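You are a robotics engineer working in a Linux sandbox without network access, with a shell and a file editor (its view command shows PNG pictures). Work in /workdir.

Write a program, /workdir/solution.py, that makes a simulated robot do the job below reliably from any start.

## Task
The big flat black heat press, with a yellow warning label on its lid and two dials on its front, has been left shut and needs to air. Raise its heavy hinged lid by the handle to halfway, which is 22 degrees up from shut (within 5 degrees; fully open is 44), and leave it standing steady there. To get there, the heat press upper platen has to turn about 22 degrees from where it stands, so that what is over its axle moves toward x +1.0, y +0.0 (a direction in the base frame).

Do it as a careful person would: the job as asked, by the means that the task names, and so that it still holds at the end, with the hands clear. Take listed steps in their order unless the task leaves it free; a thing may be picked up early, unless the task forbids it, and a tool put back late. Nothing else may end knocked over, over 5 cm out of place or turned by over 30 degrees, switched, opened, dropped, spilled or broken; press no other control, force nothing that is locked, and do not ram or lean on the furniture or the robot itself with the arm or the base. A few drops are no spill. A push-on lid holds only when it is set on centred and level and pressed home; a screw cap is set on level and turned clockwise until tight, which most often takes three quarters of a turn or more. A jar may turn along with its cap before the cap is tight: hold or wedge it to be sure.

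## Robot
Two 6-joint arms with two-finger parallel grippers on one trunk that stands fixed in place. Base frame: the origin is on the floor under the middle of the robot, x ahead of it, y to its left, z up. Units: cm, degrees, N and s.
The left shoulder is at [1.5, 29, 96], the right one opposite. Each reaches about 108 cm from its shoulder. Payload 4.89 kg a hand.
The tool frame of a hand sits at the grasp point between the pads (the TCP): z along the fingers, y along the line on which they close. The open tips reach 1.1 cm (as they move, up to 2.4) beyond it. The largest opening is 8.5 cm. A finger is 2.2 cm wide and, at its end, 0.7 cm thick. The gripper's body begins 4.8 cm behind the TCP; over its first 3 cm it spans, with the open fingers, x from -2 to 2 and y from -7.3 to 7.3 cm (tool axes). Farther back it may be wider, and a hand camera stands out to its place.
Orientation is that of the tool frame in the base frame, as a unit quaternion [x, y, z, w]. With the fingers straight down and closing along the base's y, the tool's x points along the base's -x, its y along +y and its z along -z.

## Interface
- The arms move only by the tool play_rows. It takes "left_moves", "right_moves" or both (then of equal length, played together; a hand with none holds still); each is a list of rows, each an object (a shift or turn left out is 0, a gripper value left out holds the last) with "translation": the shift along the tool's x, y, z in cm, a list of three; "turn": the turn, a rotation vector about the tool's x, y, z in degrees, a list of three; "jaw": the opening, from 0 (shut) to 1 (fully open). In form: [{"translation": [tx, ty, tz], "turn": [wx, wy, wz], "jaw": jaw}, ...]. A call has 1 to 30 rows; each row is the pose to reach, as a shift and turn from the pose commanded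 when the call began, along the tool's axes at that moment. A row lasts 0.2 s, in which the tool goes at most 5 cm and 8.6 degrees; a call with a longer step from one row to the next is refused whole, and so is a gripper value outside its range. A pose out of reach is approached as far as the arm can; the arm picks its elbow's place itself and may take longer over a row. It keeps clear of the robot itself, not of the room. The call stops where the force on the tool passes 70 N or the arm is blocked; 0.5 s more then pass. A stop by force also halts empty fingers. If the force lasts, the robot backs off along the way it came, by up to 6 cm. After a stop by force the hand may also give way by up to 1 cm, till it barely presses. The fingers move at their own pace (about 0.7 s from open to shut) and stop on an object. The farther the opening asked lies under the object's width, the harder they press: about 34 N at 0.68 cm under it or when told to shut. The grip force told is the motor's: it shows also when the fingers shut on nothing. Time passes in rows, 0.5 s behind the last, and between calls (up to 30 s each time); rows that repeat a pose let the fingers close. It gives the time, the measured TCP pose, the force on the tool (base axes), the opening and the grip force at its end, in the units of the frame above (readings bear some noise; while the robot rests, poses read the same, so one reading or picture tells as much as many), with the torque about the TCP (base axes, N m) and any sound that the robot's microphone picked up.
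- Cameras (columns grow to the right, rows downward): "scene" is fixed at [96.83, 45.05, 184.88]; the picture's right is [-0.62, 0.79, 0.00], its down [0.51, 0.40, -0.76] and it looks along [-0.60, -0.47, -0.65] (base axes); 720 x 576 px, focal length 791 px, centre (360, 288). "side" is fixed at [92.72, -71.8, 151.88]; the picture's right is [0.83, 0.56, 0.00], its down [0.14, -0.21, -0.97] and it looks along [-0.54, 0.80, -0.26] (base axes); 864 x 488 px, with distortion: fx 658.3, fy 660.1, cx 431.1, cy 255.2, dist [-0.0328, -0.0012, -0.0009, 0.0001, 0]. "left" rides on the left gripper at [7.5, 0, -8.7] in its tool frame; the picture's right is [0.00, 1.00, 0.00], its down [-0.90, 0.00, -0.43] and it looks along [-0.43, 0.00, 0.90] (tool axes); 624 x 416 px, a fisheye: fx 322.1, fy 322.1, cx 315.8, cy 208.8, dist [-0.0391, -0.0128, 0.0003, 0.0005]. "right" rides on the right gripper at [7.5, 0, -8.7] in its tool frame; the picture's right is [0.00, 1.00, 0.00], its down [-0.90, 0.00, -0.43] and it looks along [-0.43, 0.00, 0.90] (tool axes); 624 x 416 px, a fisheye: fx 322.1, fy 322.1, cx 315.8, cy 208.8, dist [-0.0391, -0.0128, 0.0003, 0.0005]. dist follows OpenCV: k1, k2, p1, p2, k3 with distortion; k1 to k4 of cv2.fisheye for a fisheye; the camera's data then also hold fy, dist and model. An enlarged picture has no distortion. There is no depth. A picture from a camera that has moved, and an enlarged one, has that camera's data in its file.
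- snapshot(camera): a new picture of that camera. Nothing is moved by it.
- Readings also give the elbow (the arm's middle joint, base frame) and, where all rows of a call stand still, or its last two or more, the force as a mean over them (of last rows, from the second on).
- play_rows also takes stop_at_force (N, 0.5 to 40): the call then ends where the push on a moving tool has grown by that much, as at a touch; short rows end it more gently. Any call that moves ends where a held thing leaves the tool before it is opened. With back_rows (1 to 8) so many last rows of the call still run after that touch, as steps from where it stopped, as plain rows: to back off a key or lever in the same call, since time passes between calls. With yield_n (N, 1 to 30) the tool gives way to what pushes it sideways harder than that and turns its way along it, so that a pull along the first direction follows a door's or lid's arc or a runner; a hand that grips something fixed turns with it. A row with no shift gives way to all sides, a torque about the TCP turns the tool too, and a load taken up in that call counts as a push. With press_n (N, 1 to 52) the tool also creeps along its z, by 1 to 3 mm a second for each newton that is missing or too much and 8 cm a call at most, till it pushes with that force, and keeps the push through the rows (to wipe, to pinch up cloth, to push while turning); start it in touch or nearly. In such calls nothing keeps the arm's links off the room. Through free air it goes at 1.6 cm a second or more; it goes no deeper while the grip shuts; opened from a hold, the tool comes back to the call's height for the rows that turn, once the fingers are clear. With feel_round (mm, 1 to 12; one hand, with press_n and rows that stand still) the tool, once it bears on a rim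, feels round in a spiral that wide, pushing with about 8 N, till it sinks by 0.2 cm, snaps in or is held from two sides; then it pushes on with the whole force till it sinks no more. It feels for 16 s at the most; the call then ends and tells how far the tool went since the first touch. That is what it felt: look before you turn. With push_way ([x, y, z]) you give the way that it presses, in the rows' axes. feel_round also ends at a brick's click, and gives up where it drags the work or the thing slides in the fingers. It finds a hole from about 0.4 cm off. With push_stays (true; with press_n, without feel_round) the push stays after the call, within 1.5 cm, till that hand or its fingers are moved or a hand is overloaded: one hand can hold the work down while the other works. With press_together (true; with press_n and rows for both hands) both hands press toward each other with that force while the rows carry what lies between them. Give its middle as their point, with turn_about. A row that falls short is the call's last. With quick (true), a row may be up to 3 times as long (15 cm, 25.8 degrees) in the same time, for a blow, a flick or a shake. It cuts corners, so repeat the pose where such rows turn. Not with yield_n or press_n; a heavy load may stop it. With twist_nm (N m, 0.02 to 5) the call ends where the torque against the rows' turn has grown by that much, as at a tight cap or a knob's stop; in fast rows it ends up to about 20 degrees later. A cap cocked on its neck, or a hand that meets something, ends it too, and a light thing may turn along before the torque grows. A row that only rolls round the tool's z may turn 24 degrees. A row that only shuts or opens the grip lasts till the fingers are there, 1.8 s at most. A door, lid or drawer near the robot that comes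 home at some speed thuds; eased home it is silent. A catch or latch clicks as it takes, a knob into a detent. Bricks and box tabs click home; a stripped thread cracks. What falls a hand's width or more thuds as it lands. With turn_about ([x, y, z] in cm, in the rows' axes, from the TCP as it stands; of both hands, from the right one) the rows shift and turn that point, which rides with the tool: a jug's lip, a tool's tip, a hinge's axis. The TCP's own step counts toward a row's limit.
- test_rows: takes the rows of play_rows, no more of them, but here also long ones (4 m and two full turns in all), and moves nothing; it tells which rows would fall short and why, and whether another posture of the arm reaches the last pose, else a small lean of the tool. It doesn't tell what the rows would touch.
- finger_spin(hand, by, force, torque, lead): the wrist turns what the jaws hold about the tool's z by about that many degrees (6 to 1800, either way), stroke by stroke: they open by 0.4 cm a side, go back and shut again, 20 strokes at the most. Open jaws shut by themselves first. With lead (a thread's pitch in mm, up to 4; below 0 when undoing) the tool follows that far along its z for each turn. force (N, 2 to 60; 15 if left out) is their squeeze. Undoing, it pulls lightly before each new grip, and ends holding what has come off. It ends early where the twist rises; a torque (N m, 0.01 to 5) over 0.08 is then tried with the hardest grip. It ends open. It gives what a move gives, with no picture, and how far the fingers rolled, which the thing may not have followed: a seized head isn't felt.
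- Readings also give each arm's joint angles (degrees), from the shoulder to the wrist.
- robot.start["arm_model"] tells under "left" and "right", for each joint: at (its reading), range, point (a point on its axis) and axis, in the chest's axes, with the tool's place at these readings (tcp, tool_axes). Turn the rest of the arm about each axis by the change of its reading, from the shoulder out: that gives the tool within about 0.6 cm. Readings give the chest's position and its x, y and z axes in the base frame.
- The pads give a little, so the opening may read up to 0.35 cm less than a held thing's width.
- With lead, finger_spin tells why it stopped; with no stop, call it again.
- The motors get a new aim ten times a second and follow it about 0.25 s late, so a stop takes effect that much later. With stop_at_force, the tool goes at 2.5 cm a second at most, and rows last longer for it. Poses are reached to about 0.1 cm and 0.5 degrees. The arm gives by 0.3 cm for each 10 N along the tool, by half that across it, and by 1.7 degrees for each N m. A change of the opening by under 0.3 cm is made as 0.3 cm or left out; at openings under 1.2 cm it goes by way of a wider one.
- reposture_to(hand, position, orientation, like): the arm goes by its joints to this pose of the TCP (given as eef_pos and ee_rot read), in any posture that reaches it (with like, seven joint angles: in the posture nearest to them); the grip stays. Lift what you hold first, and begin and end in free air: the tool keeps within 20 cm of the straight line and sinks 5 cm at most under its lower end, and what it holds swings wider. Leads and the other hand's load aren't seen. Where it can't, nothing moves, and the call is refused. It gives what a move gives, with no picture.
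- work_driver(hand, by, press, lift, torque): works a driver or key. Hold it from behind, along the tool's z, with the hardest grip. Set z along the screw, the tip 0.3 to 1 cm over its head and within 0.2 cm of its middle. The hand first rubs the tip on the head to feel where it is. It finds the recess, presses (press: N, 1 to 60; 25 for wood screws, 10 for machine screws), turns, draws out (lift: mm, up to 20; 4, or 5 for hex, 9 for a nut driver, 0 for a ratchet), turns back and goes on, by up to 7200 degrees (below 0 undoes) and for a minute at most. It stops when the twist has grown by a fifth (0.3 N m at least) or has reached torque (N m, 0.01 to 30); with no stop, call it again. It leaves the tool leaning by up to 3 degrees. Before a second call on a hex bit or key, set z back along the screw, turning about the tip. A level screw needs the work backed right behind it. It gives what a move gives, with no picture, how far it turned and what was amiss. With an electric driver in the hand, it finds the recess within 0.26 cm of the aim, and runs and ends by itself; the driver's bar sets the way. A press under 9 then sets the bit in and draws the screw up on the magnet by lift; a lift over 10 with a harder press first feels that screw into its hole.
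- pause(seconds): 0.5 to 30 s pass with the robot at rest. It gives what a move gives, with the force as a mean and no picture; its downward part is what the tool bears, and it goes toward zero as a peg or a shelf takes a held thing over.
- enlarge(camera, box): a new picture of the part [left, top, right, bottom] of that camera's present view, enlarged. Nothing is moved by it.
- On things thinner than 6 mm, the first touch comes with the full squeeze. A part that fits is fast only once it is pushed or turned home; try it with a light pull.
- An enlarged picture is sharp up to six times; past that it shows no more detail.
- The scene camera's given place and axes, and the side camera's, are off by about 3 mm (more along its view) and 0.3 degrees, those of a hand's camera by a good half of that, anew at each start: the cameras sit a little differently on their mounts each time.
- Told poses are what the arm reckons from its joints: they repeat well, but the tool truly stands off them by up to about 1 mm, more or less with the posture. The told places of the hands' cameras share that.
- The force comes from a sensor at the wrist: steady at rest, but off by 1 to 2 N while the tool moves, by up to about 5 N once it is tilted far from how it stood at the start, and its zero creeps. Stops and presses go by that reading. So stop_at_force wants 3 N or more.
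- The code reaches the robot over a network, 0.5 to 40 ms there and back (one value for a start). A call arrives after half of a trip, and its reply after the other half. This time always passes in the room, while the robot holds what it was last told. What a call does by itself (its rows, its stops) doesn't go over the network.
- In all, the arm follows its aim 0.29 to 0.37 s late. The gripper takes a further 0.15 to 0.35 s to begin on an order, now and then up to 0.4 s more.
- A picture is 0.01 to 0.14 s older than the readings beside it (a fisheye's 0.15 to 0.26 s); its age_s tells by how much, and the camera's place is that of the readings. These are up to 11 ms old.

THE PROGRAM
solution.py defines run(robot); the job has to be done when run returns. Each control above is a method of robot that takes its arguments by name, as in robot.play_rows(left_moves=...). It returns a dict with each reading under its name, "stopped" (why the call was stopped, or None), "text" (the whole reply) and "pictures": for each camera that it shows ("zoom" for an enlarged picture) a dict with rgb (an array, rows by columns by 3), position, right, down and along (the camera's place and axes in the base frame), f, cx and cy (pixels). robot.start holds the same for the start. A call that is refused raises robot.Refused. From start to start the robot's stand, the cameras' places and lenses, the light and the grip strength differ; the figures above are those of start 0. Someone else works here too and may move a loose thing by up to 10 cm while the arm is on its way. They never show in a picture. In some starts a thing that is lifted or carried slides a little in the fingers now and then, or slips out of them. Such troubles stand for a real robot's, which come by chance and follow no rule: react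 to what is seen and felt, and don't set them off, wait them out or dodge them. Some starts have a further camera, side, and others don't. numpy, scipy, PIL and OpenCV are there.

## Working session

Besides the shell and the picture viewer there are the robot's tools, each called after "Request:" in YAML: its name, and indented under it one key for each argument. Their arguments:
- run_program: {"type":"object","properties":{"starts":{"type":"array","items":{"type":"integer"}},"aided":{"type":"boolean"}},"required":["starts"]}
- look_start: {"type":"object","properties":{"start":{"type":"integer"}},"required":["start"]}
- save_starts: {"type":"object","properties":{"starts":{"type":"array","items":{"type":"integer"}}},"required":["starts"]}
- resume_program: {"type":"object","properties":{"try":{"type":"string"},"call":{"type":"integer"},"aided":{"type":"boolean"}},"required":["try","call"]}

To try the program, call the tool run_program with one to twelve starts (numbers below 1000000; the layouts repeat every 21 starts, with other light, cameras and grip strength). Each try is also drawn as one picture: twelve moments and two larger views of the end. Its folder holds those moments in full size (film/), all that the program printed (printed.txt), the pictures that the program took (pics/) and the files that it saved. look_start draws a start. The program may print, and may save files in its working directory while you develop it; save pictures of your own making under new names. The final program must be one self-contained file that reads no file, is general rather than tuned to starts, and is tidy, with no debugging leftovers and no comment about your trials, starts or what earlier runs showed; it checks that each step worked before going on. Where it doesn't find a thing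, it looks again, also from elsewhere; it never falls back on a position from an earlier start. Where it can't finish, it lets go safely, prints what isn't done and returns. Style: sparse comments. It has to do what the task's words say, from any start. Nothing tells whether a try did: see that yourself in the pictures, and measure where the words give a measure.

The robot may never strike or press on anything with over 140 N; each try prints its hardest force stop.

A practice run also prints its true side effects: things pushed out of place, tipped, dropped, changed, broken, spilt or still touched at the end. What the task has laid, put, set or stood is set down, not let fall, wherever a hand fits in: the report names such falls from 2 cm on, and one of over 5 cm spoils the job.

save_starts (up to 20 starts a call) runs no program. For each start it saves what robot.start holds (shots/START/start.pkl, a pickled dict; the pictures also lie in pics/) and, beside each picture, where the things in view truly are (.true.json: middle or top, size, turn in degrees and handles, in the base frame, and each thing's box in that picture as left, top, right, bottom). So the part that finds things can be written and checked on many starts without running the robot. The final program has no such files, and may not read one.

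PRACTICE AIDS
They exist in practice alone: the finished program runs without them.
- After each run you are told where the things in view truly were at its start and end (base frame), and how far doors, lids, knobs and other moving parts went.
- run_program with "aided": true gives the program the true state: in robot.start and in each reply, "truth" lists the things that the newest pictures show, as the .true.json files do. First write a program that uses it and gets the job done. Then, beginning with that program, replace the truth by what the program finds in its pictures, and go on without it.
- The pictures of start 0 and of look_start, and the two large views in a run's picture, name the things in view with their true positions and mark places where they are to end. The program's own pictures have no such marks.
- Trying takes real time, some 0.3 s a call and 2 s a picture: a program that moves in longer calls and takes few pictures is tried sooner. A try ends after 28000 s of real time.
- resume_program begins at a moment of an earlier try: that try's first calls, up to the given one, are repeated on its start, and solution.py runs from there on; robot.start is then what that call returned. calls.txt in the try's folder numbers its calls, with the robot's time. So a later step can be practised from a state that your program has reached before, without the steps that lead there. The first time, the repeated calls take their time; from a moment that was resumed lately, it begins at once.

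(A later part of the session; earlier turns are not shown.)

Request:
run_program:
  starts: [0,2,20,8,3]
  aided: true

```text
start 0: the program ran to its end; ended at 54 s after 28 calls; force stops 0; side effects: none; picture: runs/010_start0/film.png
truly, at the start (base frame, cm): heat press upper platen middle [90.7, 1.5, 98.8], turned to -0.0 degrees (shut 0.0, open 44.0)
truly, at the end (base frame, cm): heat press upper platen middle [91.3, 1.5, 108.3], turned to 21.9 degrees (shut 0.0, open 44.0); heat press time dial middle [68.0, 1.2, 87.8], turned to 0.0 degrees (shut 0.0, open 140.0); heat press heat dial middle [68.0, 11.0, 87.8], turned to 0.0 degrees (shut 0.0, open 180.0)
truly, parts that move: heat press upper platen turns from 0 (shut) to 44 (open) degrees: -0 at the start, -0 to 21.9 on the way, 21.9 at the end; heat press time dial turns from 0 (shut) to 140 (open) degrees: 0 at the start, 0 to 0 on the way, 0 at the end; heat press heat dial turns from 0 (shut) to 180 (open) degrees: 0 at the start, 0 to 0 on the way, 0 at the end; heat press power switch slides from 0 (shut) to 14 (open) mm: -0 at the start, -0 to -0 on the way, -0 at the end; cap press power switch slides from 0 (shut) to 14 (open) mm: -0 at the start, -0 to -0 on the way, -0 at the end
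SCENARIO slip5
  found [ 58.31907853   1.37782331 102.95342668   0.47282622]
  jaw 0 [ 0.02 -0.01  0.02] [ 0.1  0.1 -0. ] [3.6, 2.2, 2.0] 3.13 33.7 None []
  swing from 0.0
  left {'stop_at_force': 40} None True [58.94, 1.34, 107.69] [1.5, 2.7, -14.0] 3.13 elbow x 17.6
  jaw 0.7 [ 0.03  0.01 -0.18] [ 0.  -0.2 -0.1] [2.7, 2.5, -8.3] 6.08 2.7 None []
  jaw 0 [-0.52 -0.11 -0.06] [ 0.   0.1 -0.2] [-2.7, -1.7, -1.1] 3.16 33.4 None []
  left {'stop_at_force': 40} None True [59.75, 1.25, 115.05] [-14.6, -4.0, -3.8] 3.16 elbow x 13.3
  left {'stop_at_force': 40} None True [62.15, 1.27, 122.64] [-19.8, -4.6, 0.0] 3.16 elbow x 12.4
  left {'stop_at_force': 40} None True [62.91, 1.3, 124.26] [-24.1, -6.7, 2.5] 3.16 elbow x 12.8
  jaw 1 [ 0.01  0.   -0.03] [ 0.1 -0.1  0. ] [1.8, 1.8, -0.9] 8.53 0.1 None []
  left {'stop_at_force': 15} None False [56.43, 1.66, 130.3] [2.1, 1.4, -1.0] 8.53 elbow x 8.41
The lid stands steady at 22.0 degrees.

start 2: the program ran to its end; ended at 75 s after 40 calls; force stops 0; side effects: none; picture: runs/010_start2/film.png
truly, at the start (base frame, cm): heat press upper platen middle [85.7, 1.5, 98.8], turned to -0.0 degrees (shut 0.0, open 44.0)
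truly, at the end (base frame, cm): heat press upper platen middle [86.2, 1.5, 108.1], turned to 21.5 degrees (shut 0.0, open 44.0); heat press time dial middle [63.0, 1.2, 87.8], turned to 0.0 degrees (shut 0.0, open 140.0); heat press heat dial middle [63.0, 11.0, 87.8], turned to 0.0 degrees (shut 0.0, open 180.0)
truly, parts that move: heat press upper platen turns from 0 (shut) to 44 (open) degrees: -0 at the start, -0 to 21.5 on the way, 21.5 at the end; heat press time dial turns from 0 (shut) to 140 (open) degrees: 0 at the start, 0 to 0 on the way, 0 at the end; heat press heat dial turns from 0 (shut) to 180 (open) degrees: 0 at the start, 0 to 0 on the way, 0 at the end; heat press power switch slides from 0 (shut) to 14 (open) mm: -0 at the start, -0 to -0 on the way, -0 at the end; cap press power switch slides from 0 (shut) to 14 (open) mm: -0 at the start, -0 to -0 on the way, -0 at the end
SCENARIO slip2
  found [ 53.18109264   1.28106477 102.90030883   0.20730296]
  jaw 0 [ 0.03 -0.01  0.12] [ 0.1  0.1 -0.1] [1.0, -4.2, 0.8] 3.13 27.0 None []
  swing from 0.0
  left {'stop_at_force': 40} None True [54.22, 1.25, 110.57] [0.1, -2.3, -11.7] 3.13 elbow x 13.1
  left {'stop_at_force': 40} None True [55.92, 1.24, 118.19] [-1.2, -0.5, -8.9] 3.13 elbow x 9.8
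  jaw 0.7 [ 0.   -0.01  0.  ] [0. 0. 0.] [-2.8, -0.9, -1.6] 6.0 0.1 None []
  jaw 0 [ 0.   -0.01  0.  ] [ 0.2 -0.   0. ] [-2.7, -0.4, -0.9] 0.0 21.3 None []
The lid did not follow all the way.
  jaw 1 [ 0.    0.   -0.01] [0. 0. 0.] [-2.7, -0.4, -1.3] 8.53 0.1 None []
  jaw 0 [ 0.05 -0.03  0.04] [ 0.3 -0.3 -0. ] [-0.5, -0.7, 1.3] 3.16 27.1 None []
  swing from 15.600000000000016
  left {'stop_at_force': 40} None True [57.83, 1.28, 123.74] [-5.9, -1.0, -6.5] 3.16 elbow x 9.71
  jaw 1 [0.02 0.02 0.02] [0. 0. 0.] [-2.2, -0.5, -0.6] 8.53 0.1 None []
The lid stands steady at 21.6 degrees.

start 20: the program ran to its end; ended at 93 s after 47 calls; force stops 0; side effects: none; picture: runs/010_start20/film.png
truly, at the start (base frame, cm): heat press upper platen middle [85.7, 1.5, 98.8], turned to -0.0 degrees (shut 0.0, open 44.0)
truly, at the end (base frame, cm): heat press upper platen middle [86.3, 1.5, 108.3], turned to 22.1 degrees (shut 0.0, open 44.0); heat press time dial middle [63.0, 1.2, 87.8], turned to 0.0 degrees (shut 0.0, open 140.0); heat press heat dial middle [63.0, 11.0, 87.8], turned to 0.0 degrees (shut 0.0, open 180.0)
truly, parts that move: heat press upper platen turns from 0 (shut) to 44 (open) degrees: -0 at the start, -0 to 22.1 on the way, 22.1 at the end; heat press time dial turns from 0 (shut) to 140 (open) degrees: 0 at the start, 0 to 0 on the way, 0 at the end; heat press heat dial turns from 0 (shut) to 180 (open) degrees: 0 at the start, 0 to 0 on the way, 0 at the end; heat press power switch slides from 0 (shut) to 14 (open) mm: -0 at the start, -0 to -0 on the way, -0 at the end; cap press power switch slides from 0 (shut) to 14 (open) mm: -0 at the start, -0 to -0 on the way, -0 at the end
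SCENARIO stuck
  found [ 53.58159584   1.28246171 103.02826221  -0.31635031]
  jaw 0 [0.03 0.01 0.1 ] [-0.  -0.2  0.1] [-1.2, 4.9, 2.1] 3.12 29.7 None []
  swing from 0.0
  left {'stop_at_force': 40} None True [54.19, 1.28, 107.83] [-3.8, 3.5, -12.7] 3.12 elbow x 15.19
The lid did not follow all the way.
  jaw 1 [-0.02 -0.01 -0.01] [-0.1 -0.1 -0. ] [-2.9, 4.6, 0.2] 8.53 0.0 None []
  found [ 53.54728675   1.29326914 103.02969295  -0.34649206]
  jaw 0 [0.01 0.   0.02] [-0.2 -0.1  0.2] [-1.6, 4.2, 0.4] 3.12 30.1 None []
  swing from 0.0
  left {'stop_at_force': 40} None True [54.49, 1.3, 110.76] [-2.8, 6.9, -9.5] 3.12 elbow x 13.09
  left {'stop_at_force': 40} None True [56.18, 1.29, 118.26] [-5.8, 8.1, -7.1] 3.12 elbow x 9.79
  left {'stop_at_force': 40} None True [58.31, 1.3, 124.22] [-4.7, 10.0, -6.2] 3.12 elbow x 9.8
  jaw 1 [ 0.02 -0.02  0.09] [-0.2  0.   0.1] [-1.3, 3.6, -0.6] 8.48 0.1 None []
The lid stands steady at 21.8 degrees.

start 8: the program ran to its end; ended at 80 s after 39 calls; force stops 0; side effects: none; picture: runs/010_start8/film.png
truly, at the start (base frame, cm): heat press upper platen middle [85.7, 1.5, 98.8], turned to -0.0 degrees (shut 0.0, open 44.0)
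truly, at the end (base frame, cm): heat press upper platen middle [86.3, 1.5, 108.4], turned to 22.2 degrees (shut 0.0, open 44.0); heat press time dial middle [63.0, 1.2, 87.8], turned to 0.0 degrees (shut 0.0, open 140.0); heat press heat dial middle [63.0, 11.0, 87.8], turned to 0.0 degrees (shut 0.0, open 180.0); heat press power switch middle [63.0, 18.5, 87.1], slid to -0.0 (shut 0.0, open 1.4)
truly, parts that move: heat press upper platen turns from 0 (shut) to 44 (open) degrees: -0 at the start, -0 to 30.1 on the way, 22.2 at the end; heat press time dial turns from 0 (shut) to 140 (open) degrees: 0 at the start, 0 to 0 on the way, 0 at the end; heat press heat dial turns from 0 (shut) to 180 (open) degrees: 0 at the start, 0 to 0 on the way, 0 at the end; heat press power switch slides from 0 (shut) to 14 (open) mm: -0 at the start, -0 to -0 on the way, -0 at the end; cap press power switch slides from 0 (shut) to 14 (open) mm: -0 at the start, -0 to -0 on the way, -0 at the end
SCENARIO over
  found [ 53.37712049   1.32849684 102.72342715  -0.10837986]
  jaw 0 [ 0.06 -0.01  0.37] [-0.2 -0.1 -0.1] [-5.5, -0.9, 7.5] 3.13 25.7 None []
  swing from 0.0
  left {'stop_at_force': 40} None True [54.36, 1.33, 110.53] [-6.6, -3.9, -7.4] 3.13 elbow x 13.09
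  left {'stop_at_force': 40} None True [56.1, 1.34, 118.32] [-10.8, -3.1, -3.6] 3.13 elbow x 9.81
  left {'stop_at_force': 40} None True [58.85, 1.35, 125.59] [-11.2, -1.7, -3.9] 3.13 elbow x 10.1
  left {'stop_at_force': 40} None True [61.83, 1.34, 131.32] [-12.4, -2.1, -2.5] 3.13 elbow x 13.19
  jaw 1 [0.04 0.03 0.01] [-0.2 -0.  -0.1] [-4.5, -0.2, 1.6] 8.49 0.0 None []
  jaw 0 [0.03 0.   0.01] [-0.  -0.2  0.1] [-1.3, -0.7, 2.6] 3.13 25.8 None []
  swing from 30.20000000000003
  left {'stop_at_force': 40} None True [58.46, 1.29, 124.3] [0.3, -1.6, 4.3] 3.13 elbow x 9.89
  jaw 1 [-0.01  0.   -0.04] [-0.   0.2  0.1] [-4.6, 0.3, 1.2] 8.49 0.0 None []
The lid stands steady at 22.2 degrees.

start 3: the program ran to its end; ended at 50 s after 24 calls; force stops 0; side effects: none; picture: runs/010_start3/film.png
truly, at the start (base frame, cm): heat press upper platen middle [90.7, 1.5, 98.8], turned to -0.0 degrees (shut 0.0, open 44.0)
truly, at the end (base frame, cm): heat press upper platen middle [91.3, 1.5, 108.3], turned to 22.0 degrees (shut 0.0, open 44.0); heat press time dial middle [68.0, 1.2, 87.8], turned to 0.0 degrees (shut 0.0, open 140.0); heat press heat dial middle [68.0, 11.0, 87.8], turned to 0.0 degrees (shut 0.0, open 180.0); heat press power switch middle [68.0, 18.5, 87.1], slid to -0.0 (shut 0.0, open 1.4)
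truly, parts that move: heat press upper platen turns from 0 (shut) to 44 (open) degrees: -0 at the start, -0 to 22 on the way, 22 at the end; heat press time dial turns from 0 (shut) to 140 (open) degrees: 0 at the start, 0 to 0 on the way, 0 at the end; heat press heat dial turns from 0 (shut) to 180 (open) degrees: 0 at the start, 0 to 0 on the way, 0 at the end; heat press power switch slides from 0 (shut) to 14 (open) mm: -0 at the start, -0 to -0 on the way, -0 at the end; cap press power switch slides from 0 (shut) to 14 (open) mm: -0 at the start, -0 to -0 on the way, -0 at the end
SCENARIO right
  found [ 5.82342506e+01  1.57100000e+00  1.02950216e+02 -1.92726956e-02]
  jaw 0 [0.05 0.01 0.25] [ 0.1 -0.  -0.2] [2.9, -0.7, 3.8] 3.15 32.0 None []
  swing from 0.0
  right {'stop_at_force': 40} None True [59.24, 1.54, 110.62] [1.2, -3.2, -12.2] 3.15 elbow x 16.59
  right {'stop_at_force': 40} None True [60.82, 1.52, 117.91] [-0.8, -4.1, -9.3] 3.15 elbow x 13.99
  right {'stop_at_force': 40} None True [63.1, 1.51, 124.35] [-3.2, -6.4, -7.7] 3.15 elbow x 14.3
  jaw 1 [-0.02  0.01  0.03] [ 0.1 -0.1  0. ] [1.5, -1.1, -2.0] 8.47 0.1 None []
The lid stands steady at 22.2 degrees.
```

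```bash
cd /workdir; cp dev/main.py solution.py; python3 -m pyflakes solution.py 2>/dev/null; cat solution.py
```

```text
"""Raise the heat press's lid by its handle to halfway and leave it standing there."""
import itertools

import cv2
import numpy as np
from scipy.ndimage import map_coordinates
from scipy.optimize import minimize
from scipy.spatial.transform import Rotation

GOAL, TOLERANCE, NEARLY_SHUT, FULLY_OPEN = 22.0, 2.5, 3.0, 44.0
ATTEMPTS = 5

# The press's shape in cm, from the middle of its grip when shut: x toward the hinge, y along
# the grip, z up. A "press" below is that point in the base frame and a yaw: [x, y, z, degrees].
HINGE = np.array([57.0, 0.0, -1.0])
LABEL = np.array([13.0, 0.0, -4.5])
LABEL_LENGTH, LABEL_HEIGHT = 15.0, 2.2
GRIP_LENGTH, GRIP_RADIUS = 13.0, 1.5

LABEL_SEEN, GRIP_SEEN = 0.3, 0.45
GRASP_TILT, GRASP_DEPTH, STAND_OFF = 20.0, 0.3, 10.0

# Left-hand places (mirrored for the right) and pitches, far enough out to keep the elbows forward.
LOOKOUTS = [((50, 24, 136), 20), ((55, 15, 142), 25), ((54, 36, 138), 20)]
# Camera places over the grip, in pairs.
OVERHEADS = [((2.5, 4, 24), (-2.5, -4, 24)), ((2, -3, 21), (-1, 6, 28))]


def unit(v):
    return v / np.linalg.norm(v, axis=-1, keepdims=True)


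def turn(axis, degrees):
    return Rotation.from_euler(axis, degrees, degrees=True)


def on_lid(press, points, angle=0.0):
    points = HINGE + turn("y", angle).apply(np.asarray(points, float) - HINGE)
    return press[:3] + turn("z", press[3]).apply(points)


def pointing_down(pitch, yaw=0.0):
    return turn("z", yaw) * turn("y", 180 - pitch)


class View:
    def __init__(self, picture):
        self.position = np.array(picture["position"], float)
        self.axes = np.array([picture["right"], picture["down"], picture["along"]], float)
        self.focal = np.array([picture["f"], picture.get("fy", picture["f"])], float)
        self.centre = np.array([picture["cx"], picture["cy"]], float)
        self.fisheye = picture.get("model") == "fisheye"
        dist = np.array(picture.get("dist", np.zeros(5)), float)
        self.radial = dist[:4] if self.fisheye else dist[[0, 1, 4]]
        rgb = cv2.GaussianBlur(np.asarray(picture["rgb"], np.float32), (0, 0), 0.7)
        red, green, blue = np.moveaxis(rgb, -1, 0)
        tint = (np.minimum(red, green) - blue) / (rgb.max(axis=-1) + 25)
        self.yellow = np.clip((tint - 0.12) / 0.25, 0, 1)
        self.bright = np.log(rgb.max(axis=-1) + 10)

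    def radius(self, off_axis):
        r = off_axis if self.fisheye else np.tan(np.minimum(off_axis, 1.1))
        return r * (1 + sum(k * r ** (2 * i + 2) for i, k in enumerate(self.radial)))

    def sample(self, image, points):
        local = (points - self.position) @ self.axes.T
        across = np.linalg.norm(local[..., :2], axis=-1, keepdims=True) + 1e-9
        radius = self.radius(np.minimum(np.arctan2(across, local[..., 2:]), 1.5))
        pixel = self.centre + self.focal * local[..., :2] * radius / across
        return map_coordinates(image, [pixel[..., 1], pixel[..., 0]], order=1)

    def ray(self, pixel):
        flat = (pixel - self.centre) / self.focal
        angles = np.linspace(0, 1.5 if self.fisheye else 1.1, 300)
        off_axis = np.interp(np.linalg.norm(flat), self.radius(angles), angles)
        return np.append(unit(flat + 1e-9) * np.sin(off_axis), np.cos(off_axis)) @ self.axes

    def yellow_rays(self):
        rays = []
        for level in (0.5, 0.95):
            mask = cv2.dilate((self.yellow > level).astype(np.uint8), np.ones((3, 3), np.uint8))
            _, _, stats, centres = cv2.connectedComponentsWithStats(mask)
            rays += [self.ray(c) for c, area in zip(centres[1:], stats[1:, 4]) if 40 < area < 4000]
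        return rays


def patch(along, up):
    return LABEL + np.array([(0, y, z) for y in along for z in up])


def label_patches():
    half, high = LABEL_LENGTH / 2, LABEL_HEIGHT / 2
    along, up = np.linspace(0.3 - half, half - 0.3, 25), np.linspace(0.3 - high, high - 0.3, 4)
    beyond = np.array([0.5, 1.0, 1.5])
    return [patch(along, up), patch(along, high + beyond), patch(along, -high - beyond),
            patch(half + 0.4 + beyond, up), patch(-half - 0.4 - beyond, up)]


PATCHES = label_patches()


def label_score(view, press, angle=0.0):
    """How much yellower the label's place is than any of its four borders."""
    inside, *borders = (view.sample(view.yellow, on_lid(press, p, angle)).mean() for p in PATCHES)
    return inside - max(borders)


def grip_score(view, presses):
    """How sharply the outline of a dark grip shows, for each of several poses."""
    centre, yaw = presses[:, None, :3], np.radians(presses[:, 3:])
    axis = np.stack([-np.sin(yaw), np.cos(yaw), 0 * yaw], axis=-1)
    sight = centre - view.position
    side = np.cross(axis, sight)
    distance = np.linalg.norm(side, axis=-1)
    side = unit(side)

    def shade(along, across):
        return view.sample(view.bright, centre + along[..., None] * axis + across[..., None] * side)

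    half, step = GRIP_LENGTH / 2, 0.2
    along, sign = np.tile(np.linspace(0.5 - half, half - 0.5, 10), 2), np.repeat([1, -1], 10)
    flanks = shade(along, sign * (GRIP_RADIUS + step)) - shade(along, sign * (GRIP_RADIUS - step))

    # At a slant the round end faces lengthen the outline.
    end, across = np.array([1, 1, -1, -1]), np.array([1, -1, 1, -1]) * (GRIP_RADIUS - 0.25)
    slant = np.abs((sight * axis).sum(axis=-1) + end * half) / distance
    reach = half + np.sqrt(GRIP_RADIUS ** 2 - across ** 2) * slant
    ends = shade(end * (reach + step), across) - shade(end * (reach - step), across)
    return 0.7 * np.tanh(2 * flanks).mean(axis=1) + 0.3 * np.tanh(2 * ends).mean(axis=1)


def climb(score, start, steps):
    simplex = np.vstack([start, start + np.diag(steps)])
    result = minimize(lambda p: -score(p), start, method="Nelder-Mead",
                      options={"initial_simplex": simplex, "xatol": 0.03, "fatol": 1e-3, "maxfev": 250})
    return result.x


def press_from_label(one, other):
    # A fifth parameter lets the two cameras disagree a little about the label's height.
    def scores(fit):
        return label_score(one, fit[:4], fit[4]), label_score(other, fit[:4], -fit[4])

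    def total(fit):
        return sum(scores(fit)) - 0.1 * fit[4] ** 2

    guesses = []
    for a, b in itertools.product(one.yellow_rays(), other.yellow_rays()):
        (s, t), *_ = np.linalg.lstsq(np.c_[a, -b], other.position - one.position, rcond=None)
        p, q = one.position + s * a, other.position + t * b
        label = (p + q) / 2
        if np.linalg.norm(p - q) < 3 and 50 < label[0] < 100 and 75 < label[2] < 120:
            poses = [np.r_[label - turn("z", yaw).apply(LABEL), yaw, split]
                     for yaw in range(-30, 31, 10) for split in (-1, 0, 1)]
            guesses.append(max(poses, key=total))
    fits = [climb(total, guess, [1, 2, 1, 5, 0.5]) for guess in sorted(guesses, key=total)[-4:]]
    fits = [fit for fit in fits if min(scores(fit)) > LABEL_SEEN]
    return max(fits, key=total)[:4] if fits else None


def press_from_grip(views, guess):
    def score(presses):
        return np.mean([grip_score(v, np.atleast_2d(presses)) for v in views], axis=0)

    shifts = itertools.product(np.arange(-3, 3.1, 0.2), np.arange(-2, 2.1, 0.5),
                               np.arange(-3, 3.1, 0.75), (-3, 0, 3))
    grid = guess + np.array(list(shifts))
    fits = [climb(lambda p: score(p)[0], g, [0.1, 0.3, 0.4, 1]) for g in grid[np.argsort(score(grid))[-8:]]]
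    press = max(fits, key=lambda p: score(p)[0])
    angle = angle_from_label(views, press)
    labelled = angle is not None and angle < NEARLY_SHUT
    return press if labelled and score(press)[0] > GRIP_SEEN else None


def angle_from_label(views, press):
    angles = np.arange(-3, FULLY_OPEN + 3, 0.2)
    scores = np.array([[label_score(v, press, a) for a in angles] for v in views]).clip(0)
    best = scores.sum(axis=0).argmax()
    return angles[best] if scores[:, best].max() > LABEL_SEEN else None


class Job:
    def __init__(self, robot):
        self.robot, self.state = robot, robot.start
        self.hand, self.idle = "left", "right"

    def pose(self, hand):
        return np.array(self.state[hand + "_eef_pos"]), Rotation.from_quat(self.state[hand + "_ee_rot"])

    def look(self, hand):
        return View(self.robot.snapshot(camera=hand)["pictures"][hand])

    def follow(self, hand, poses, **options):
        for first in range(0, len(poses), 30):
            here, facing = self.pose(hand)
            rows = [{"translation": facing.inv().apply(p - here).tolist(),
                     "turn": (facing.inv() * r).as_rotvec(degrees=True).tolist()}
                    for p, r in poses[first:first + 30]]
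            self.state = self.robot.play_rows(**{hand + "_moves": rows}, **options)
            if self.state["stopped"]:
                return False
        return np.linalg.norm(self.pose(hand)[0] - poses[-1][0]) < 1.0

    def move(self, hand, position, rotation, step=2.5, **options):
        here, facing = self.pose(hand)
        shift, swing = np.asarray(position, float) - here, (facing.inv() * rotation).as_rotvec()
        count = int(max(np.linalg.norm(shift) / step, np.degrees(np.linalg.norm(swing)) / 6)) + 1
        parts = np.arange(1, count + 1) / count
        poses = [(here + s * shift, facing * Rotation.from_rotvec(s * swing)) for s in parts]
        return self.follow(hand, poses, **options)

    def set_jaw(self, opening, **options):
        self.state = self.robot.play_rows(**{self.hand + "_moves": [{"jaw": opening}] * 3}, **options)

    def width(self):
        return self.state[self.hand + "_gripper_width"]

    def holding(self):
        return abs(self.width() - 2 * GRIP_RADIUS) < 0.6

    def close_on_grip(self):
        self.set_jaw(0, yield_n=8)
        return self.holding()

    def side(self, hand):
        return np.array([1, 1 if hand == "left" else -1, 1])

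    def go_to_lookout(self, hand, lookout):
        place, pitch = lookout
        return self.move(hand, place * self.side(hand), pointing_down(pitch))

    def look_down_from(self, press, place):
        start = self.robot.start
        mount = Rotation.from_quat(start[self.hand + "_ee_rot"]).inv().apply(
            np.subtract(start["pictures"][self.hand]["position"], start[self.hand + "_eef_pos"]))
        rotation = pointing_down(-6, press[3])
        position = on_lid(press, place * self.side(self.hand)) - rotation.apply(mount)
        return self.look(self.hand) if self.move(self.hand, position, rotation) else None

    def find_press(self):
        for lookout in LOOKOUTS:
            if not (self.go_to_lookout(self.hand, lookout) and self.go_to_lookout(self.idle, lookout)):
                continue
            guess = press_from_label(self.look("left"), self.look("right"))
            if guess is None:
                continue
            self.hand, self.idle = ("left", "right") if guess[1] > -4 else ("right", "left")
            if lookout != LOOKOUTS[0] and not self.go_to_lookout(self.idle, LOOKOUTS[0]):
                continue
            for places in OVERHEADS:
                views = [self.look_down_from(guess, place) for place in places]
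                press = press_from_grip(views, guess) if all(views) else None
                if press is not None:
                    return press
        return None

    def grasp_rotation(self, press, angle):
        """Fingers toward the hinge, one over the grip and one under it, the camera outward."""
        roll = 90 * self.side(self.hand)[1]
        return turn("z", press[3]) * turn("y", 90 + GRASP_TILT + angle) * turn("z", roll)

    def take_handle(self, press, angle):
        grip, rotation = on_lid(press, [0, 0, 0], angle), self.grasp_rotation(press, angle)
        ahead = rotation.apply([0, 0, 1])
        ready = grip - STAND_OFF * ahead
        above = np.append(ready[:2], max(ready[2], self.pose(self.hand)[0][2]))
        if self.width() < 8:
            self.set_jaw(1)
        return (self.move(self.hand, above, rotation) and self.move(self.hand, ready, rotation)
                and self.move(self.hand, grip + GRASP_DEPTH * ahead, rotation, step=0.5, stop_at_force=8)
                and self.close_on_grip())

    def swing_lid(self, press, angle):
        hinge, axis = on_lid(press, HINGE), turn("z", press[3]).apply([0, 1, 0])
        here, facing = self.pose(self.hand)
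        steps = np.linspace(0, GOAL - angle, int(abs(GOAL - angle) / 0.5) + 2)
        turns = [Rotation.from_rotvec(axis * step, degrees=True) for step in steps]
        arc = [(hinge + t.apply(here - hinge), t * facing) for t in turns]

        def reached():
            return np.argmin([np.linalg.norm(p - self.pose(self.hand)[0]) for p, _ in arc])

        for _ in range(8):
            if reached() >= len(arc) - 2:
                return True
            self.follow(self.hand, arc[reached() + 1:][:16], stop_at_force=40)
            if not self.holding():
                if not self.close_on_grip():
                    return False
            elif self.state["stopped"]:
                break
        # Just above shut the lid would drop, so it goes back to where it stood by itself.
        self.follow(self.hand, arc[reached()::-1])
        return False

    def let_go(self, press):
        self.set_jaw(1)
        if self.width() < 2 * GRIP_RADIUS + 2:
            return False
        here, facing = self.pose(self.hand)
        from_hinge = turn("z", press[3]).inv().apply(here - press[:3]) - HINGE
        clearance = np.hypot(from_hinge[0], from_hinge[2]) - np.linalg.norm(HINGE)
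        clear = here - facing.apply([0, 0, np.clip(STAND_OFF - clearance, 0, STAND_OFF)])
        return any(self.move(self.hand, clear, facing, step=0.5, stop_at_force=15) for _ in range(3))

    def measure_lid(self, press):
        for height in (22, 32):
            if self.move(self.hand, on_lid(press, [-8, 0, height]), self.grasp_rotation(press, 5)):
                angle = angle_from_label([self.look(self.hand), self.look(self.idle)], press)
                if angle is not None:
                    return angle
        return None

    def settled_angle(self, press):
        angle = self.measure_lid(press)
        for _ in range(4):
            self.state = self.robot.pause(seconds=3)
            before, angle = angle, self.measure_lid(press)
            if None not in (before, angle) and abs(angle - before) < 0.7:
                return angle
        return None

    def do(self):
        """Return what is left undone, or None."""
        shut = True
        for _ in range(ATTEMPTS):
            if shut:
                press, angle = self.find_press(), 0.0
                if press is None:
                    return "the press and its handle were not found; the lid is not raised"
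            caught = self.take_handle(press, angle)
            if not caught:
                print("The handle was not caught.")
            elif not self.swing_lid(press, angle):
                print("The lid did not follow all the way.")
            if not self.let_go(press):
                return "the hand could not draw clear of the handle; the lid's angle is unchecked"
            if shut and not caught:
                continue
            angle = self.settled_angle(press)
            if angle is None:
                return "the lid could not be seen standing steady"
            if abs(angle - GOAL) <= TOLERANCE:
                print(f"The lid stands steady at {angle:.1f} degrees.")
                return None
            shut = angle < NEARLY_SHUT / 2
        return "the lid is still shut" if shut else f"the lid stands at {angle:.1f} degrees, not {GOAL:.0f}"


def run(robot):
    job = Job(robot)
    try:
        undone = job.do()
    except robot.Refused as refusal:
        job.set_jaw(1)
        undone = f"a move was refused ({refusal})"
    if undone:
        print(f"Not done: {undone}.")
```

Request:
run_program:
  starts: [1021,2043,3107,4550,5918,6262,7777,8404,9135,10986,123457,654322]

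```text
start 1021: the program ran to its end; ended at 49 s after 24 calls; force stops 0; side effects: none; picture: runs/011_start1021/film.png
truly, at the start (base frame, cm): heat press upper platen middle [85.7, 6.5, 98.8], turned to -0.0 degrees (shut 0.0, open 44.0)
truly, at the end (base frame, cm): heat press upper platen middle [86.3, 6.5, 108.4], turned to 22.2 degrees (shut 0.0, open 44.0); heat press time dial middle [63.0, 6.2, 87.8], turned to 0.0 degrees (shut 0.0, open 140.0); heat press heat dial middle [63.0, 16.0, 87.8], turned to 0.0 degrees (shut 0.0, open 180.0); heat press power switch middle [63.0, 23.5, 87.1], slid to -0.0 (shut 0.0, open 1.4)
truly, parts that move: heat press upper platen turns from 0 (shut) to 44 (open) degrees: -0 at the start, -0 to 22.2 on the way, 22.2 at the end; heat press time dial turns from 0 (shut) to 140 (open) degrees: 0 at the start, 0 to 0 on the way, 0 at the end; heat press heat dial turns from 0 (shut) to 180 (open) degrees: 0 at the start, 0 to 0 on the way, 0 at the end; heat press power switch slides from 0 (shut) to 14 (open) mm: -0 at the start, -0 to -0 on the way, -0 at the end; cap press power switch slides from 0 (shut) to 14 (open) mm: -0 at the start, -0 to -0 on the way, -0 at the end
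The lid stands steady at 22.8 degrees.

start 2043: the program ran to its end; ended at 50 s after 24 calls; force stops 0; side effects: none; picture: runs/011_start2043/film.png
truly, at the start (base frame, cm): heat press upper platen middle [90.7, 1.5, 98.8], turned to -0.0 degrees (shut 0.0, open 44.0)
truly, at the end (base frame, cm): heat press upper platen middle [91.3, 1.5, 108.3], turned to 22.0 degrees (shut 0.0, open 44.0); heat press time dial middle [68.0, 1.2, 87.8], turned to 0.0 degrees (shut 0.0, open 140.0); heat press heat dial middle [68.0, 11.0, 87.8], turned to 0.0 degrees (shut 0.0, open 180.0)
truly, parts that move: heat press upper platen turns from 0 (shut) to 44 (open) degrees: -0 at the start, -0 to 22 on the way, 22 at the end; heat press time dial turns from 0 (shut) to 140 (open) degrees: 0 at the start, 0 to 0 on the way, 0 at the end; heat press heat dial turns from 0 (shut) to 180 (open) degrees: 0 at the start, 0 to 0 on the way, 0 at the end; heat press power switch slides from 0 (shut) to 14 (open) mm: -0 at the start, -0 to -0 on the way, -0 at the end; cap press power switch slides from 0 (shut) to 14 (open) mm: -0 at the start, -0 to -0 on the way, -0 at the end
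The lid stands steady at 21.8 degrees.

start 3107: the program ran to its end; ended at 48 s after 24 calls; force stops 0; side effects: none; picture: runs/011_start3107/film.png
truly, at the start (base frame, cm): heat press upper platen middle [85.7, 1.5, 98.8], turned to -0.0 degrees (shut 0.0, open 44.0)
truly, at the end (base frame, cm): heat press upper platen middle [86.3, 1.5, 108.3], turned to 22.1 degrees (shut 0.0, open 44.0); heat press time dial middle [63.0, 1.2, 87.8], turned to 0.0 degrees (shut 0.0, open 140.0); heat press heat dial middle [63.0, 11.0, 87.8], turned to 0.0 degrees (shut 0.0, open 180.0)
truly, parts that move: heat press upper platen turns from 0 (shut) to 44 (open) degrees: -0 at the start, -0 to 22.1 on the way, 22.1 at the end; heat press time dial turns from 0 (shut) to 140 (open) degrees: 0 at the start, 0 to 0 on the way, 0 at the end; heat press heat dial turns from 0 (shut) to 180 (open) degrees: 0 at the start, 0 to 0 on the way, 0 at the end; heat press power switch slides from 0 (shut) to 14 (open) mm: -0 at the start, -0 to -0 on the way, -0 at the end; cap press power switch slides from 0 (shut) to 14 (open) mm: -0 at the start, -0 to -0 on the way, -0 at the end
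The lid stands steady at 22.4 degrees.

start 4550: the program ran to its end; ended at 49 s after 24 calls; force stops 0; side effects: none; picture: runs/011_start4550/film.png
truly, at the start (base frame, cm): heat press upper platen middle [85.7, 1.5, 98.8], turned to -0.0 degrees (shut 0.0, open 44.0)
truly, at the end (base frame, cm): heat press upper platen middle [86.3, 1.5, 108.3], turned to 22.0 degrees (shut 0.0, open 44.0); heat press time dial middle [63.0, 1.2, 87.8], turned to 0.0 degrees (shut 0.0, open 140.0); heat press heat dial middle [63.0, 11.0, 87.8], turned to 0.0 degrees (shut 0.0, open 180.0)
truly, parts that move: heat press upper platen turns from 0 (shut) to 44 (open) degrees: -0 at the start, -0 to 22 on the way, 22 at the end; heat press time dial turns from 0 (shut) to 140 (open) degrees: 0 at the start, 0 to 0 on the way, 0 at the end; heat press heat dial turns from 0 (shut) to 180 (open) degrees: 0 at the start, 0 to 0 on the way, 0 at the end; heat press power switch slides from 0 (shut) to 14 (open) mm: -0 at the start, -0 to -0 on the way, -0 at the end; cap press power switch slides from 0 (shut) to 14 (open) mm: -0 at the start, -0 to -0 on the way, -0 at the end
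The lid stands steady at 22.2 degrees.

start 5918: the program ran to its end; ended at 49 s after 24 calls; force stops 0; side effects: none; picture: runs/011_start5918/film.png
truly, at the start (base frame, cm): heat press upper platen middle [85.7, 1.5, 98.8], turned to -0.0 degrees (shut 0.0, open 44.0)
truly, at the end (base frame, cm): heat press upper platen middle [86.3, 1.5, 108.3], turned to 22.1 degrees (shut 0.0, open 44.0); heat press time dial middle [63.0, 1.2, 87.8], turned to 0.0 degrees (shut 0.0, open 140.0); heat press heat dial middle [63.0, 11.0, 87.8], turned to 0.0 degrees (shut 0.0, open 180.0)
truly, parts that move: heat press upper platen turns from 0 (shut) to 44 (open) degrees: -0 at the start, -0 to 22.1 on the way, 22.1 at the end; heat press time dial turns from 0 (shut) to 140 (open) degrees: 0 at the start, 0 to 0 on the way, 0 at the end; heat press heat dial turns from 0 (shut) to 180 (open) degrees: 0 at the start, 0 to 0 on the way, 0 at the end; heat press power switch slides from 0 (shut) to 14 (open) mm: -0 at the start, -0 to -0 on the way, -0 at the end; cap press power switch slides from 0 (shut) to 14 (open) mm: -0 at the start, -0 to -0 on the way, -0 at the end
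The lid stands steady at 22.2 degrees.

start 6262: the program ran to its end; ended at 49 s after 24 calls; force stops 0; side effects: none; picture: runs/011_start6262/film.png
truly, at the start (base frame, cm): heat press upper platen middle [85.7, 6.5, 98.8], turned to -0.0 degrees (shut 0.0, open 44.0)
truly, at the end (base frame, cm): heat press upper platen middle [86.3, 6.5, 108.3], turned to 22.1 degrees (shut 0.0, open 44.0); heat press time dial middle [63.0, 6.2, 87.8], turned to 0.0 degrees (shut 0.0, open 140.0); heat press heat dial middle [63.0, 16.0, 87.8], turned to 0.0 degrees (shut 0.0, open 180.0)
truly, parts that move: heat press upper platen turns from 0 (shut) to 44 (open) degrees: -0 at the start, -0 to 22.1 on the way, 22.1 at the end; heat press time dial turns from 0 (shut) to 140 (open) degrees: 0 at the start, 0 to 0 on the way, 0 at the end; heat press heat dial turns from 0 (shut) to 180 (open) degrees: 0 at the start, 0 to 0 on the way, 0 at the end; heat press power switch slides from 0 (shut) to 14 (open) mm: -0 at the start, -0 to -0 on the way, -0 at the end; cap press power switch slides from 0 (shut) to 14 (open) mm: -0 at the start, -0 to -0 on the way, -0 at the end
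The lid stands steady at 22.4 degrees.

start 7777: the program ran to its end; ended at 48 s after 24 calls; force stops 0; side effects: none; picture: runs/011_start7777/film.png
truly, at the start (base frame, cm): heat press upper platen middle [85.7, 6.5, 98.8], turned to -0.0 degrees (shut 0.0, open 44.0)
truly, at the end (base frame, cm): heat press upper platen middle [86.3, 6.5, 108.4], turned to 22.2 degrees (shut 0.0, open 44.0); heat press time dial middle [63.0, 6.2, 87.8], turned to 0.0 degrees (shut 0.0, open 140.0); heat press heat dial middle [63.0, 16.0, 87.8], turned to 0.0 degrees (shut 0.0, open 180.0); heat press power switch middle [62.9, 23.5, 87.1], slid to -0.0 (shut 0.0, open 1.4)
truly, parts that move: heat press upper platen turns from 0 (shut) to 44 (open) degrees: -0 at the start, -0 to 22.2 on the way, 22.2 at the end; heat press time dial turns from 0 (shut) to 140 (open) degrees: 0 at the start, 0 to 0 on the way, 0 at the end; heat press heat dial turns from 0 (shut) to 180 (open) degrees: 0 at the start, 0 to 0 on the way, 0 at the end; heat press power switch slides from 0 (shut) to 14 (open) mm: -0 at the start, -0 to -0 on the way, -0 at the end; cap press power switch slides from 0 (shut) to 14 (open) mm: -0 at the start, -0 to -0 on the way, -0 at the end
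The lid stands steady at 22.6 degrees.

start 8404: the program ran to its end; ended at 49 s after 24 calls; force stops 0; side effects: none; picture: runs/011_start8404/film.png
truly, at the start (base frame, cm): heat press upper platen middle [85.7, 6.5, 98.8], turned to -0.0 degrees (shut 0.0, open 44.0)
truly, at the end (base frame, cm): heat press upper platen middle [86.3, 6.5, 108.3], turned to 22.1 degrees (shut 0.0, open 44.0); heat press time dial middle [63.0, 6.2, 87.8], turned to 0.0 degrees (shut 0.0, open 140.0); heat press heat dial middle [63.0, 16.0, 87.8], turned to 0.0 degrees (shut 0.0, open 180.0); heat press power switch middle [62.9, 23.5, 87.1], slid to -0.0 (shut 0.0, open 1.4)
truly, parts that move: heat press upper platen turns from 0 (shut) to 44 (open) degrees: -0 at the start, -0 to 22.1 on the way, 22.1 at the end; heat press time dial turns from 0 (shut) to 140 (open) degrees: 0 at the start, 0 to 0 on the way, 0 at the end; heat press heat dial turns from 0 (shut) to 180 (open) degrees: 0 at the start, 0 to 0 on the way, 0 at the end; heat press power switch slides from 0 (shut) to 14 (open) mm: -0 at the start, -0 to -0 on the way, -0 at the end; cap press power switch slides from 0 (shut) to 14 (open) mm: -0 at the start, -0 to -0 on the way, -0 at the end
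The lid stands steady at 22.2 degrees.

start 9135: the program ran to its end; ended at 49 s after 24 calls; force stops 0; side effects: none; picture: runs/011_start9135/film.png
truly, at the start (base frame, cm): heat press upper platen middle [90.7, 1.5, 98.8], turned to -0.0 degrees (shut 0.0, open 44.0)
truly, at the end (base frame, cm): heat press upper platen middle [91.3, 1.5, 108.4], turned to 22.3 degrees (shut 0.0, open 44.0); heat press time dial middle [68.0, 1.2, 87.8], turned to 0.0 degrees (shut 0.0, open 140.0); heat press heat dial middle [68.0, 11.0, 87.8], turned to 0.0 degrees (shut 0.0, open 180.0); heat press power switch middle [68.0, 18.5, 87.1], slid to -0.0 (shut 0.0, open 1.4)
truly, parts that move: heat press upper platen turns from 0 (shut) to 44 (open) degrees: -0 at the start, -0 to 22.3 on the way, 22.3 at the end; heat press time dial turns from 0 (shut) to 140 (open) degrees: 0 at the start, 0 to 0 on the way, 0 at the end; heat press heat dial turns from 0 (shut) to 180 (open) degrees: 0 at the start, 0 to 0 on the way, 0 at the end; heat press power switch slides from 0 (shut) to 14 (open) mm: -0 at the start, -0 to -0 on the way, -0 at the end; cap press power switch slides from 0 (shut) to 14 (open) mm: -0 at the start, -0 to -0 on the way, -0 at the end
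The lid stands steady at 22.6 degrees.

start 10986: the program ran to its end; ended at 49 s after 24 calls; force stops 0; side effects: none; picture: runs/011_start10986/film.png
truly, at the start (base frame, cm): heat press upper platen middle [90.7, 1.5, 98.8], turned to -0.0 degrees (shut 0.0, open 44.0)
truly, at the end (base frame, cm): heat press upper platen middle [91.3, 1.5, 108.3], turned to 22.1 degrees (shut 0.0, open 44.0); heat press time dial middle [68.0, 1.2, 87.8], turned to 0.0 degrees (shut 0.0, open 140.0); heat press heat dial middle [68.0, 11.0, 87.8], turned to 0.0 degrees (shut 0.0, open 180.0)
truly, parts that move: heat press upper platen turns from 0 (shut) to 44 (open) degrees: -0 at the start, -0 to 22.1 on the way, 22.1 at the end; heat press time dial turns from 0 (shut) to 140 (open) degrees: 0 at the start, 0 to 0 on the way, 0 at the end; heat press heat dial turns from 0 (shut) to 180 (open) degrees: 0 at the start, 0 to 0 on the way, 0 at the end; heat press power switch slides from 0 (shut) to 14 (open) mm: -0 at the start, -0 to -0 on the way, -0 at the end; cap press power switch slides from 0 (shut) to 14 (open) mm: -0 at the start, -0 to -0 on the way, -0 at the end
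The lid stands steady at 22.2 degrees.

start 123457: the program ran to its end; ended at 50 s after 24 calls; force stops 0; side effects: none; picture: runs/011_start123457/film.png
truly, at the start (base frame, cm): heat press upper platen middle [85.7, 1.5, 98.8], turned to -0.0 degrees (shut 0.0, open 44.0)
truly, at the end (base frame, cm): heat press upper platen middle [86.3, 1.5, 108.3], turned to 22.1 degrees (shut 0.0, open 44.0); heat press time dial middle [63.0, 1.2, 87.8], turned to 0.0 degrees (shut 0.0, open 140.0); heat press heat dial middle [63.0, 11.0, 87.8], turned to 0.0 degrees (shut 0.0, open 180.0)
truly, parts that move: heat press upper platen turns from 0 (shut) to 44 (open) degrees: -0 at the start, -0 to 22.1 on the way, 22.1 at the end; heat press time dial turns from 0 (shut) to 140 (open) degrees: 0 at the start, 0 to 0 on the way, 0 at the end; heat press heat dial turns from 0 (shut) to 180 (open) degrees: 0 at the start, 0 to 0 on the way, 0 at the end; heat press power switch slides from 0 (shut) to 14 (open) mm: -0 at the start, -0 to -0 on the way, -0 at the end; cap press power switch slides from 0 (shut) to 14 (open) mm: -0 at the start, -0 to -0 on the way, -0 at the end
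The lid stands steady at 22.4 degrees.

start 654322: the program ran to its end; ended at 49 s after 24 calls; force stops 0; side effects: none; picture: runs/011_start654322/film.png
truly, at the start (base frame, cm): heat press upper platen middle [85.7, 6.5, 98.8], turned to -0.0 degrees (shut 0.0, open 44.0)
truly, at the end (base frame, cm): heat press upper platen middle [86.3, 6.5, 108.3], turned to 22.1 degrees (shut 0.0, open 44.0); heat press time dial middle [63.0, 6.2, 87.8], turned to 0.0 degrees (shut 0.0, open 140.0); heat press heat dial middle [63.0, 16.0, 87.8], turned to 0.0 degrees (shut 0.0, open 180.0); heat press power switch middle [63.0, 23.5, 87.1], slid to -0.0 (shut 0.0, open 1.4)
truly, parts that move: heat press upper platen turns from 0 (shut) to 44 (open) degrees: -0 at the start, -0 to 22.1 on the way, 22.1 at the end; heat press time dial turns from 0 (shut) to 140 (open) degrees: 0 at the start, 0 to 0 on the way, 0 at the end; heat press heat dial turns from 0 (shut) to 180 (open) degrees: 0 at the start, 0 to 0 on the way, 0 at the end; heat press power switch slides from 0 (shut) to 14 (open) mm: -0 at the start, -0 to -0 on the way, -0 at the end; cap press power switch slides from 0 (shut) to 14 (open) mm: -0 at the start, -0 to -0 on the way, -0 at the end
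The lid stands steady at 22.0 degrees.
```

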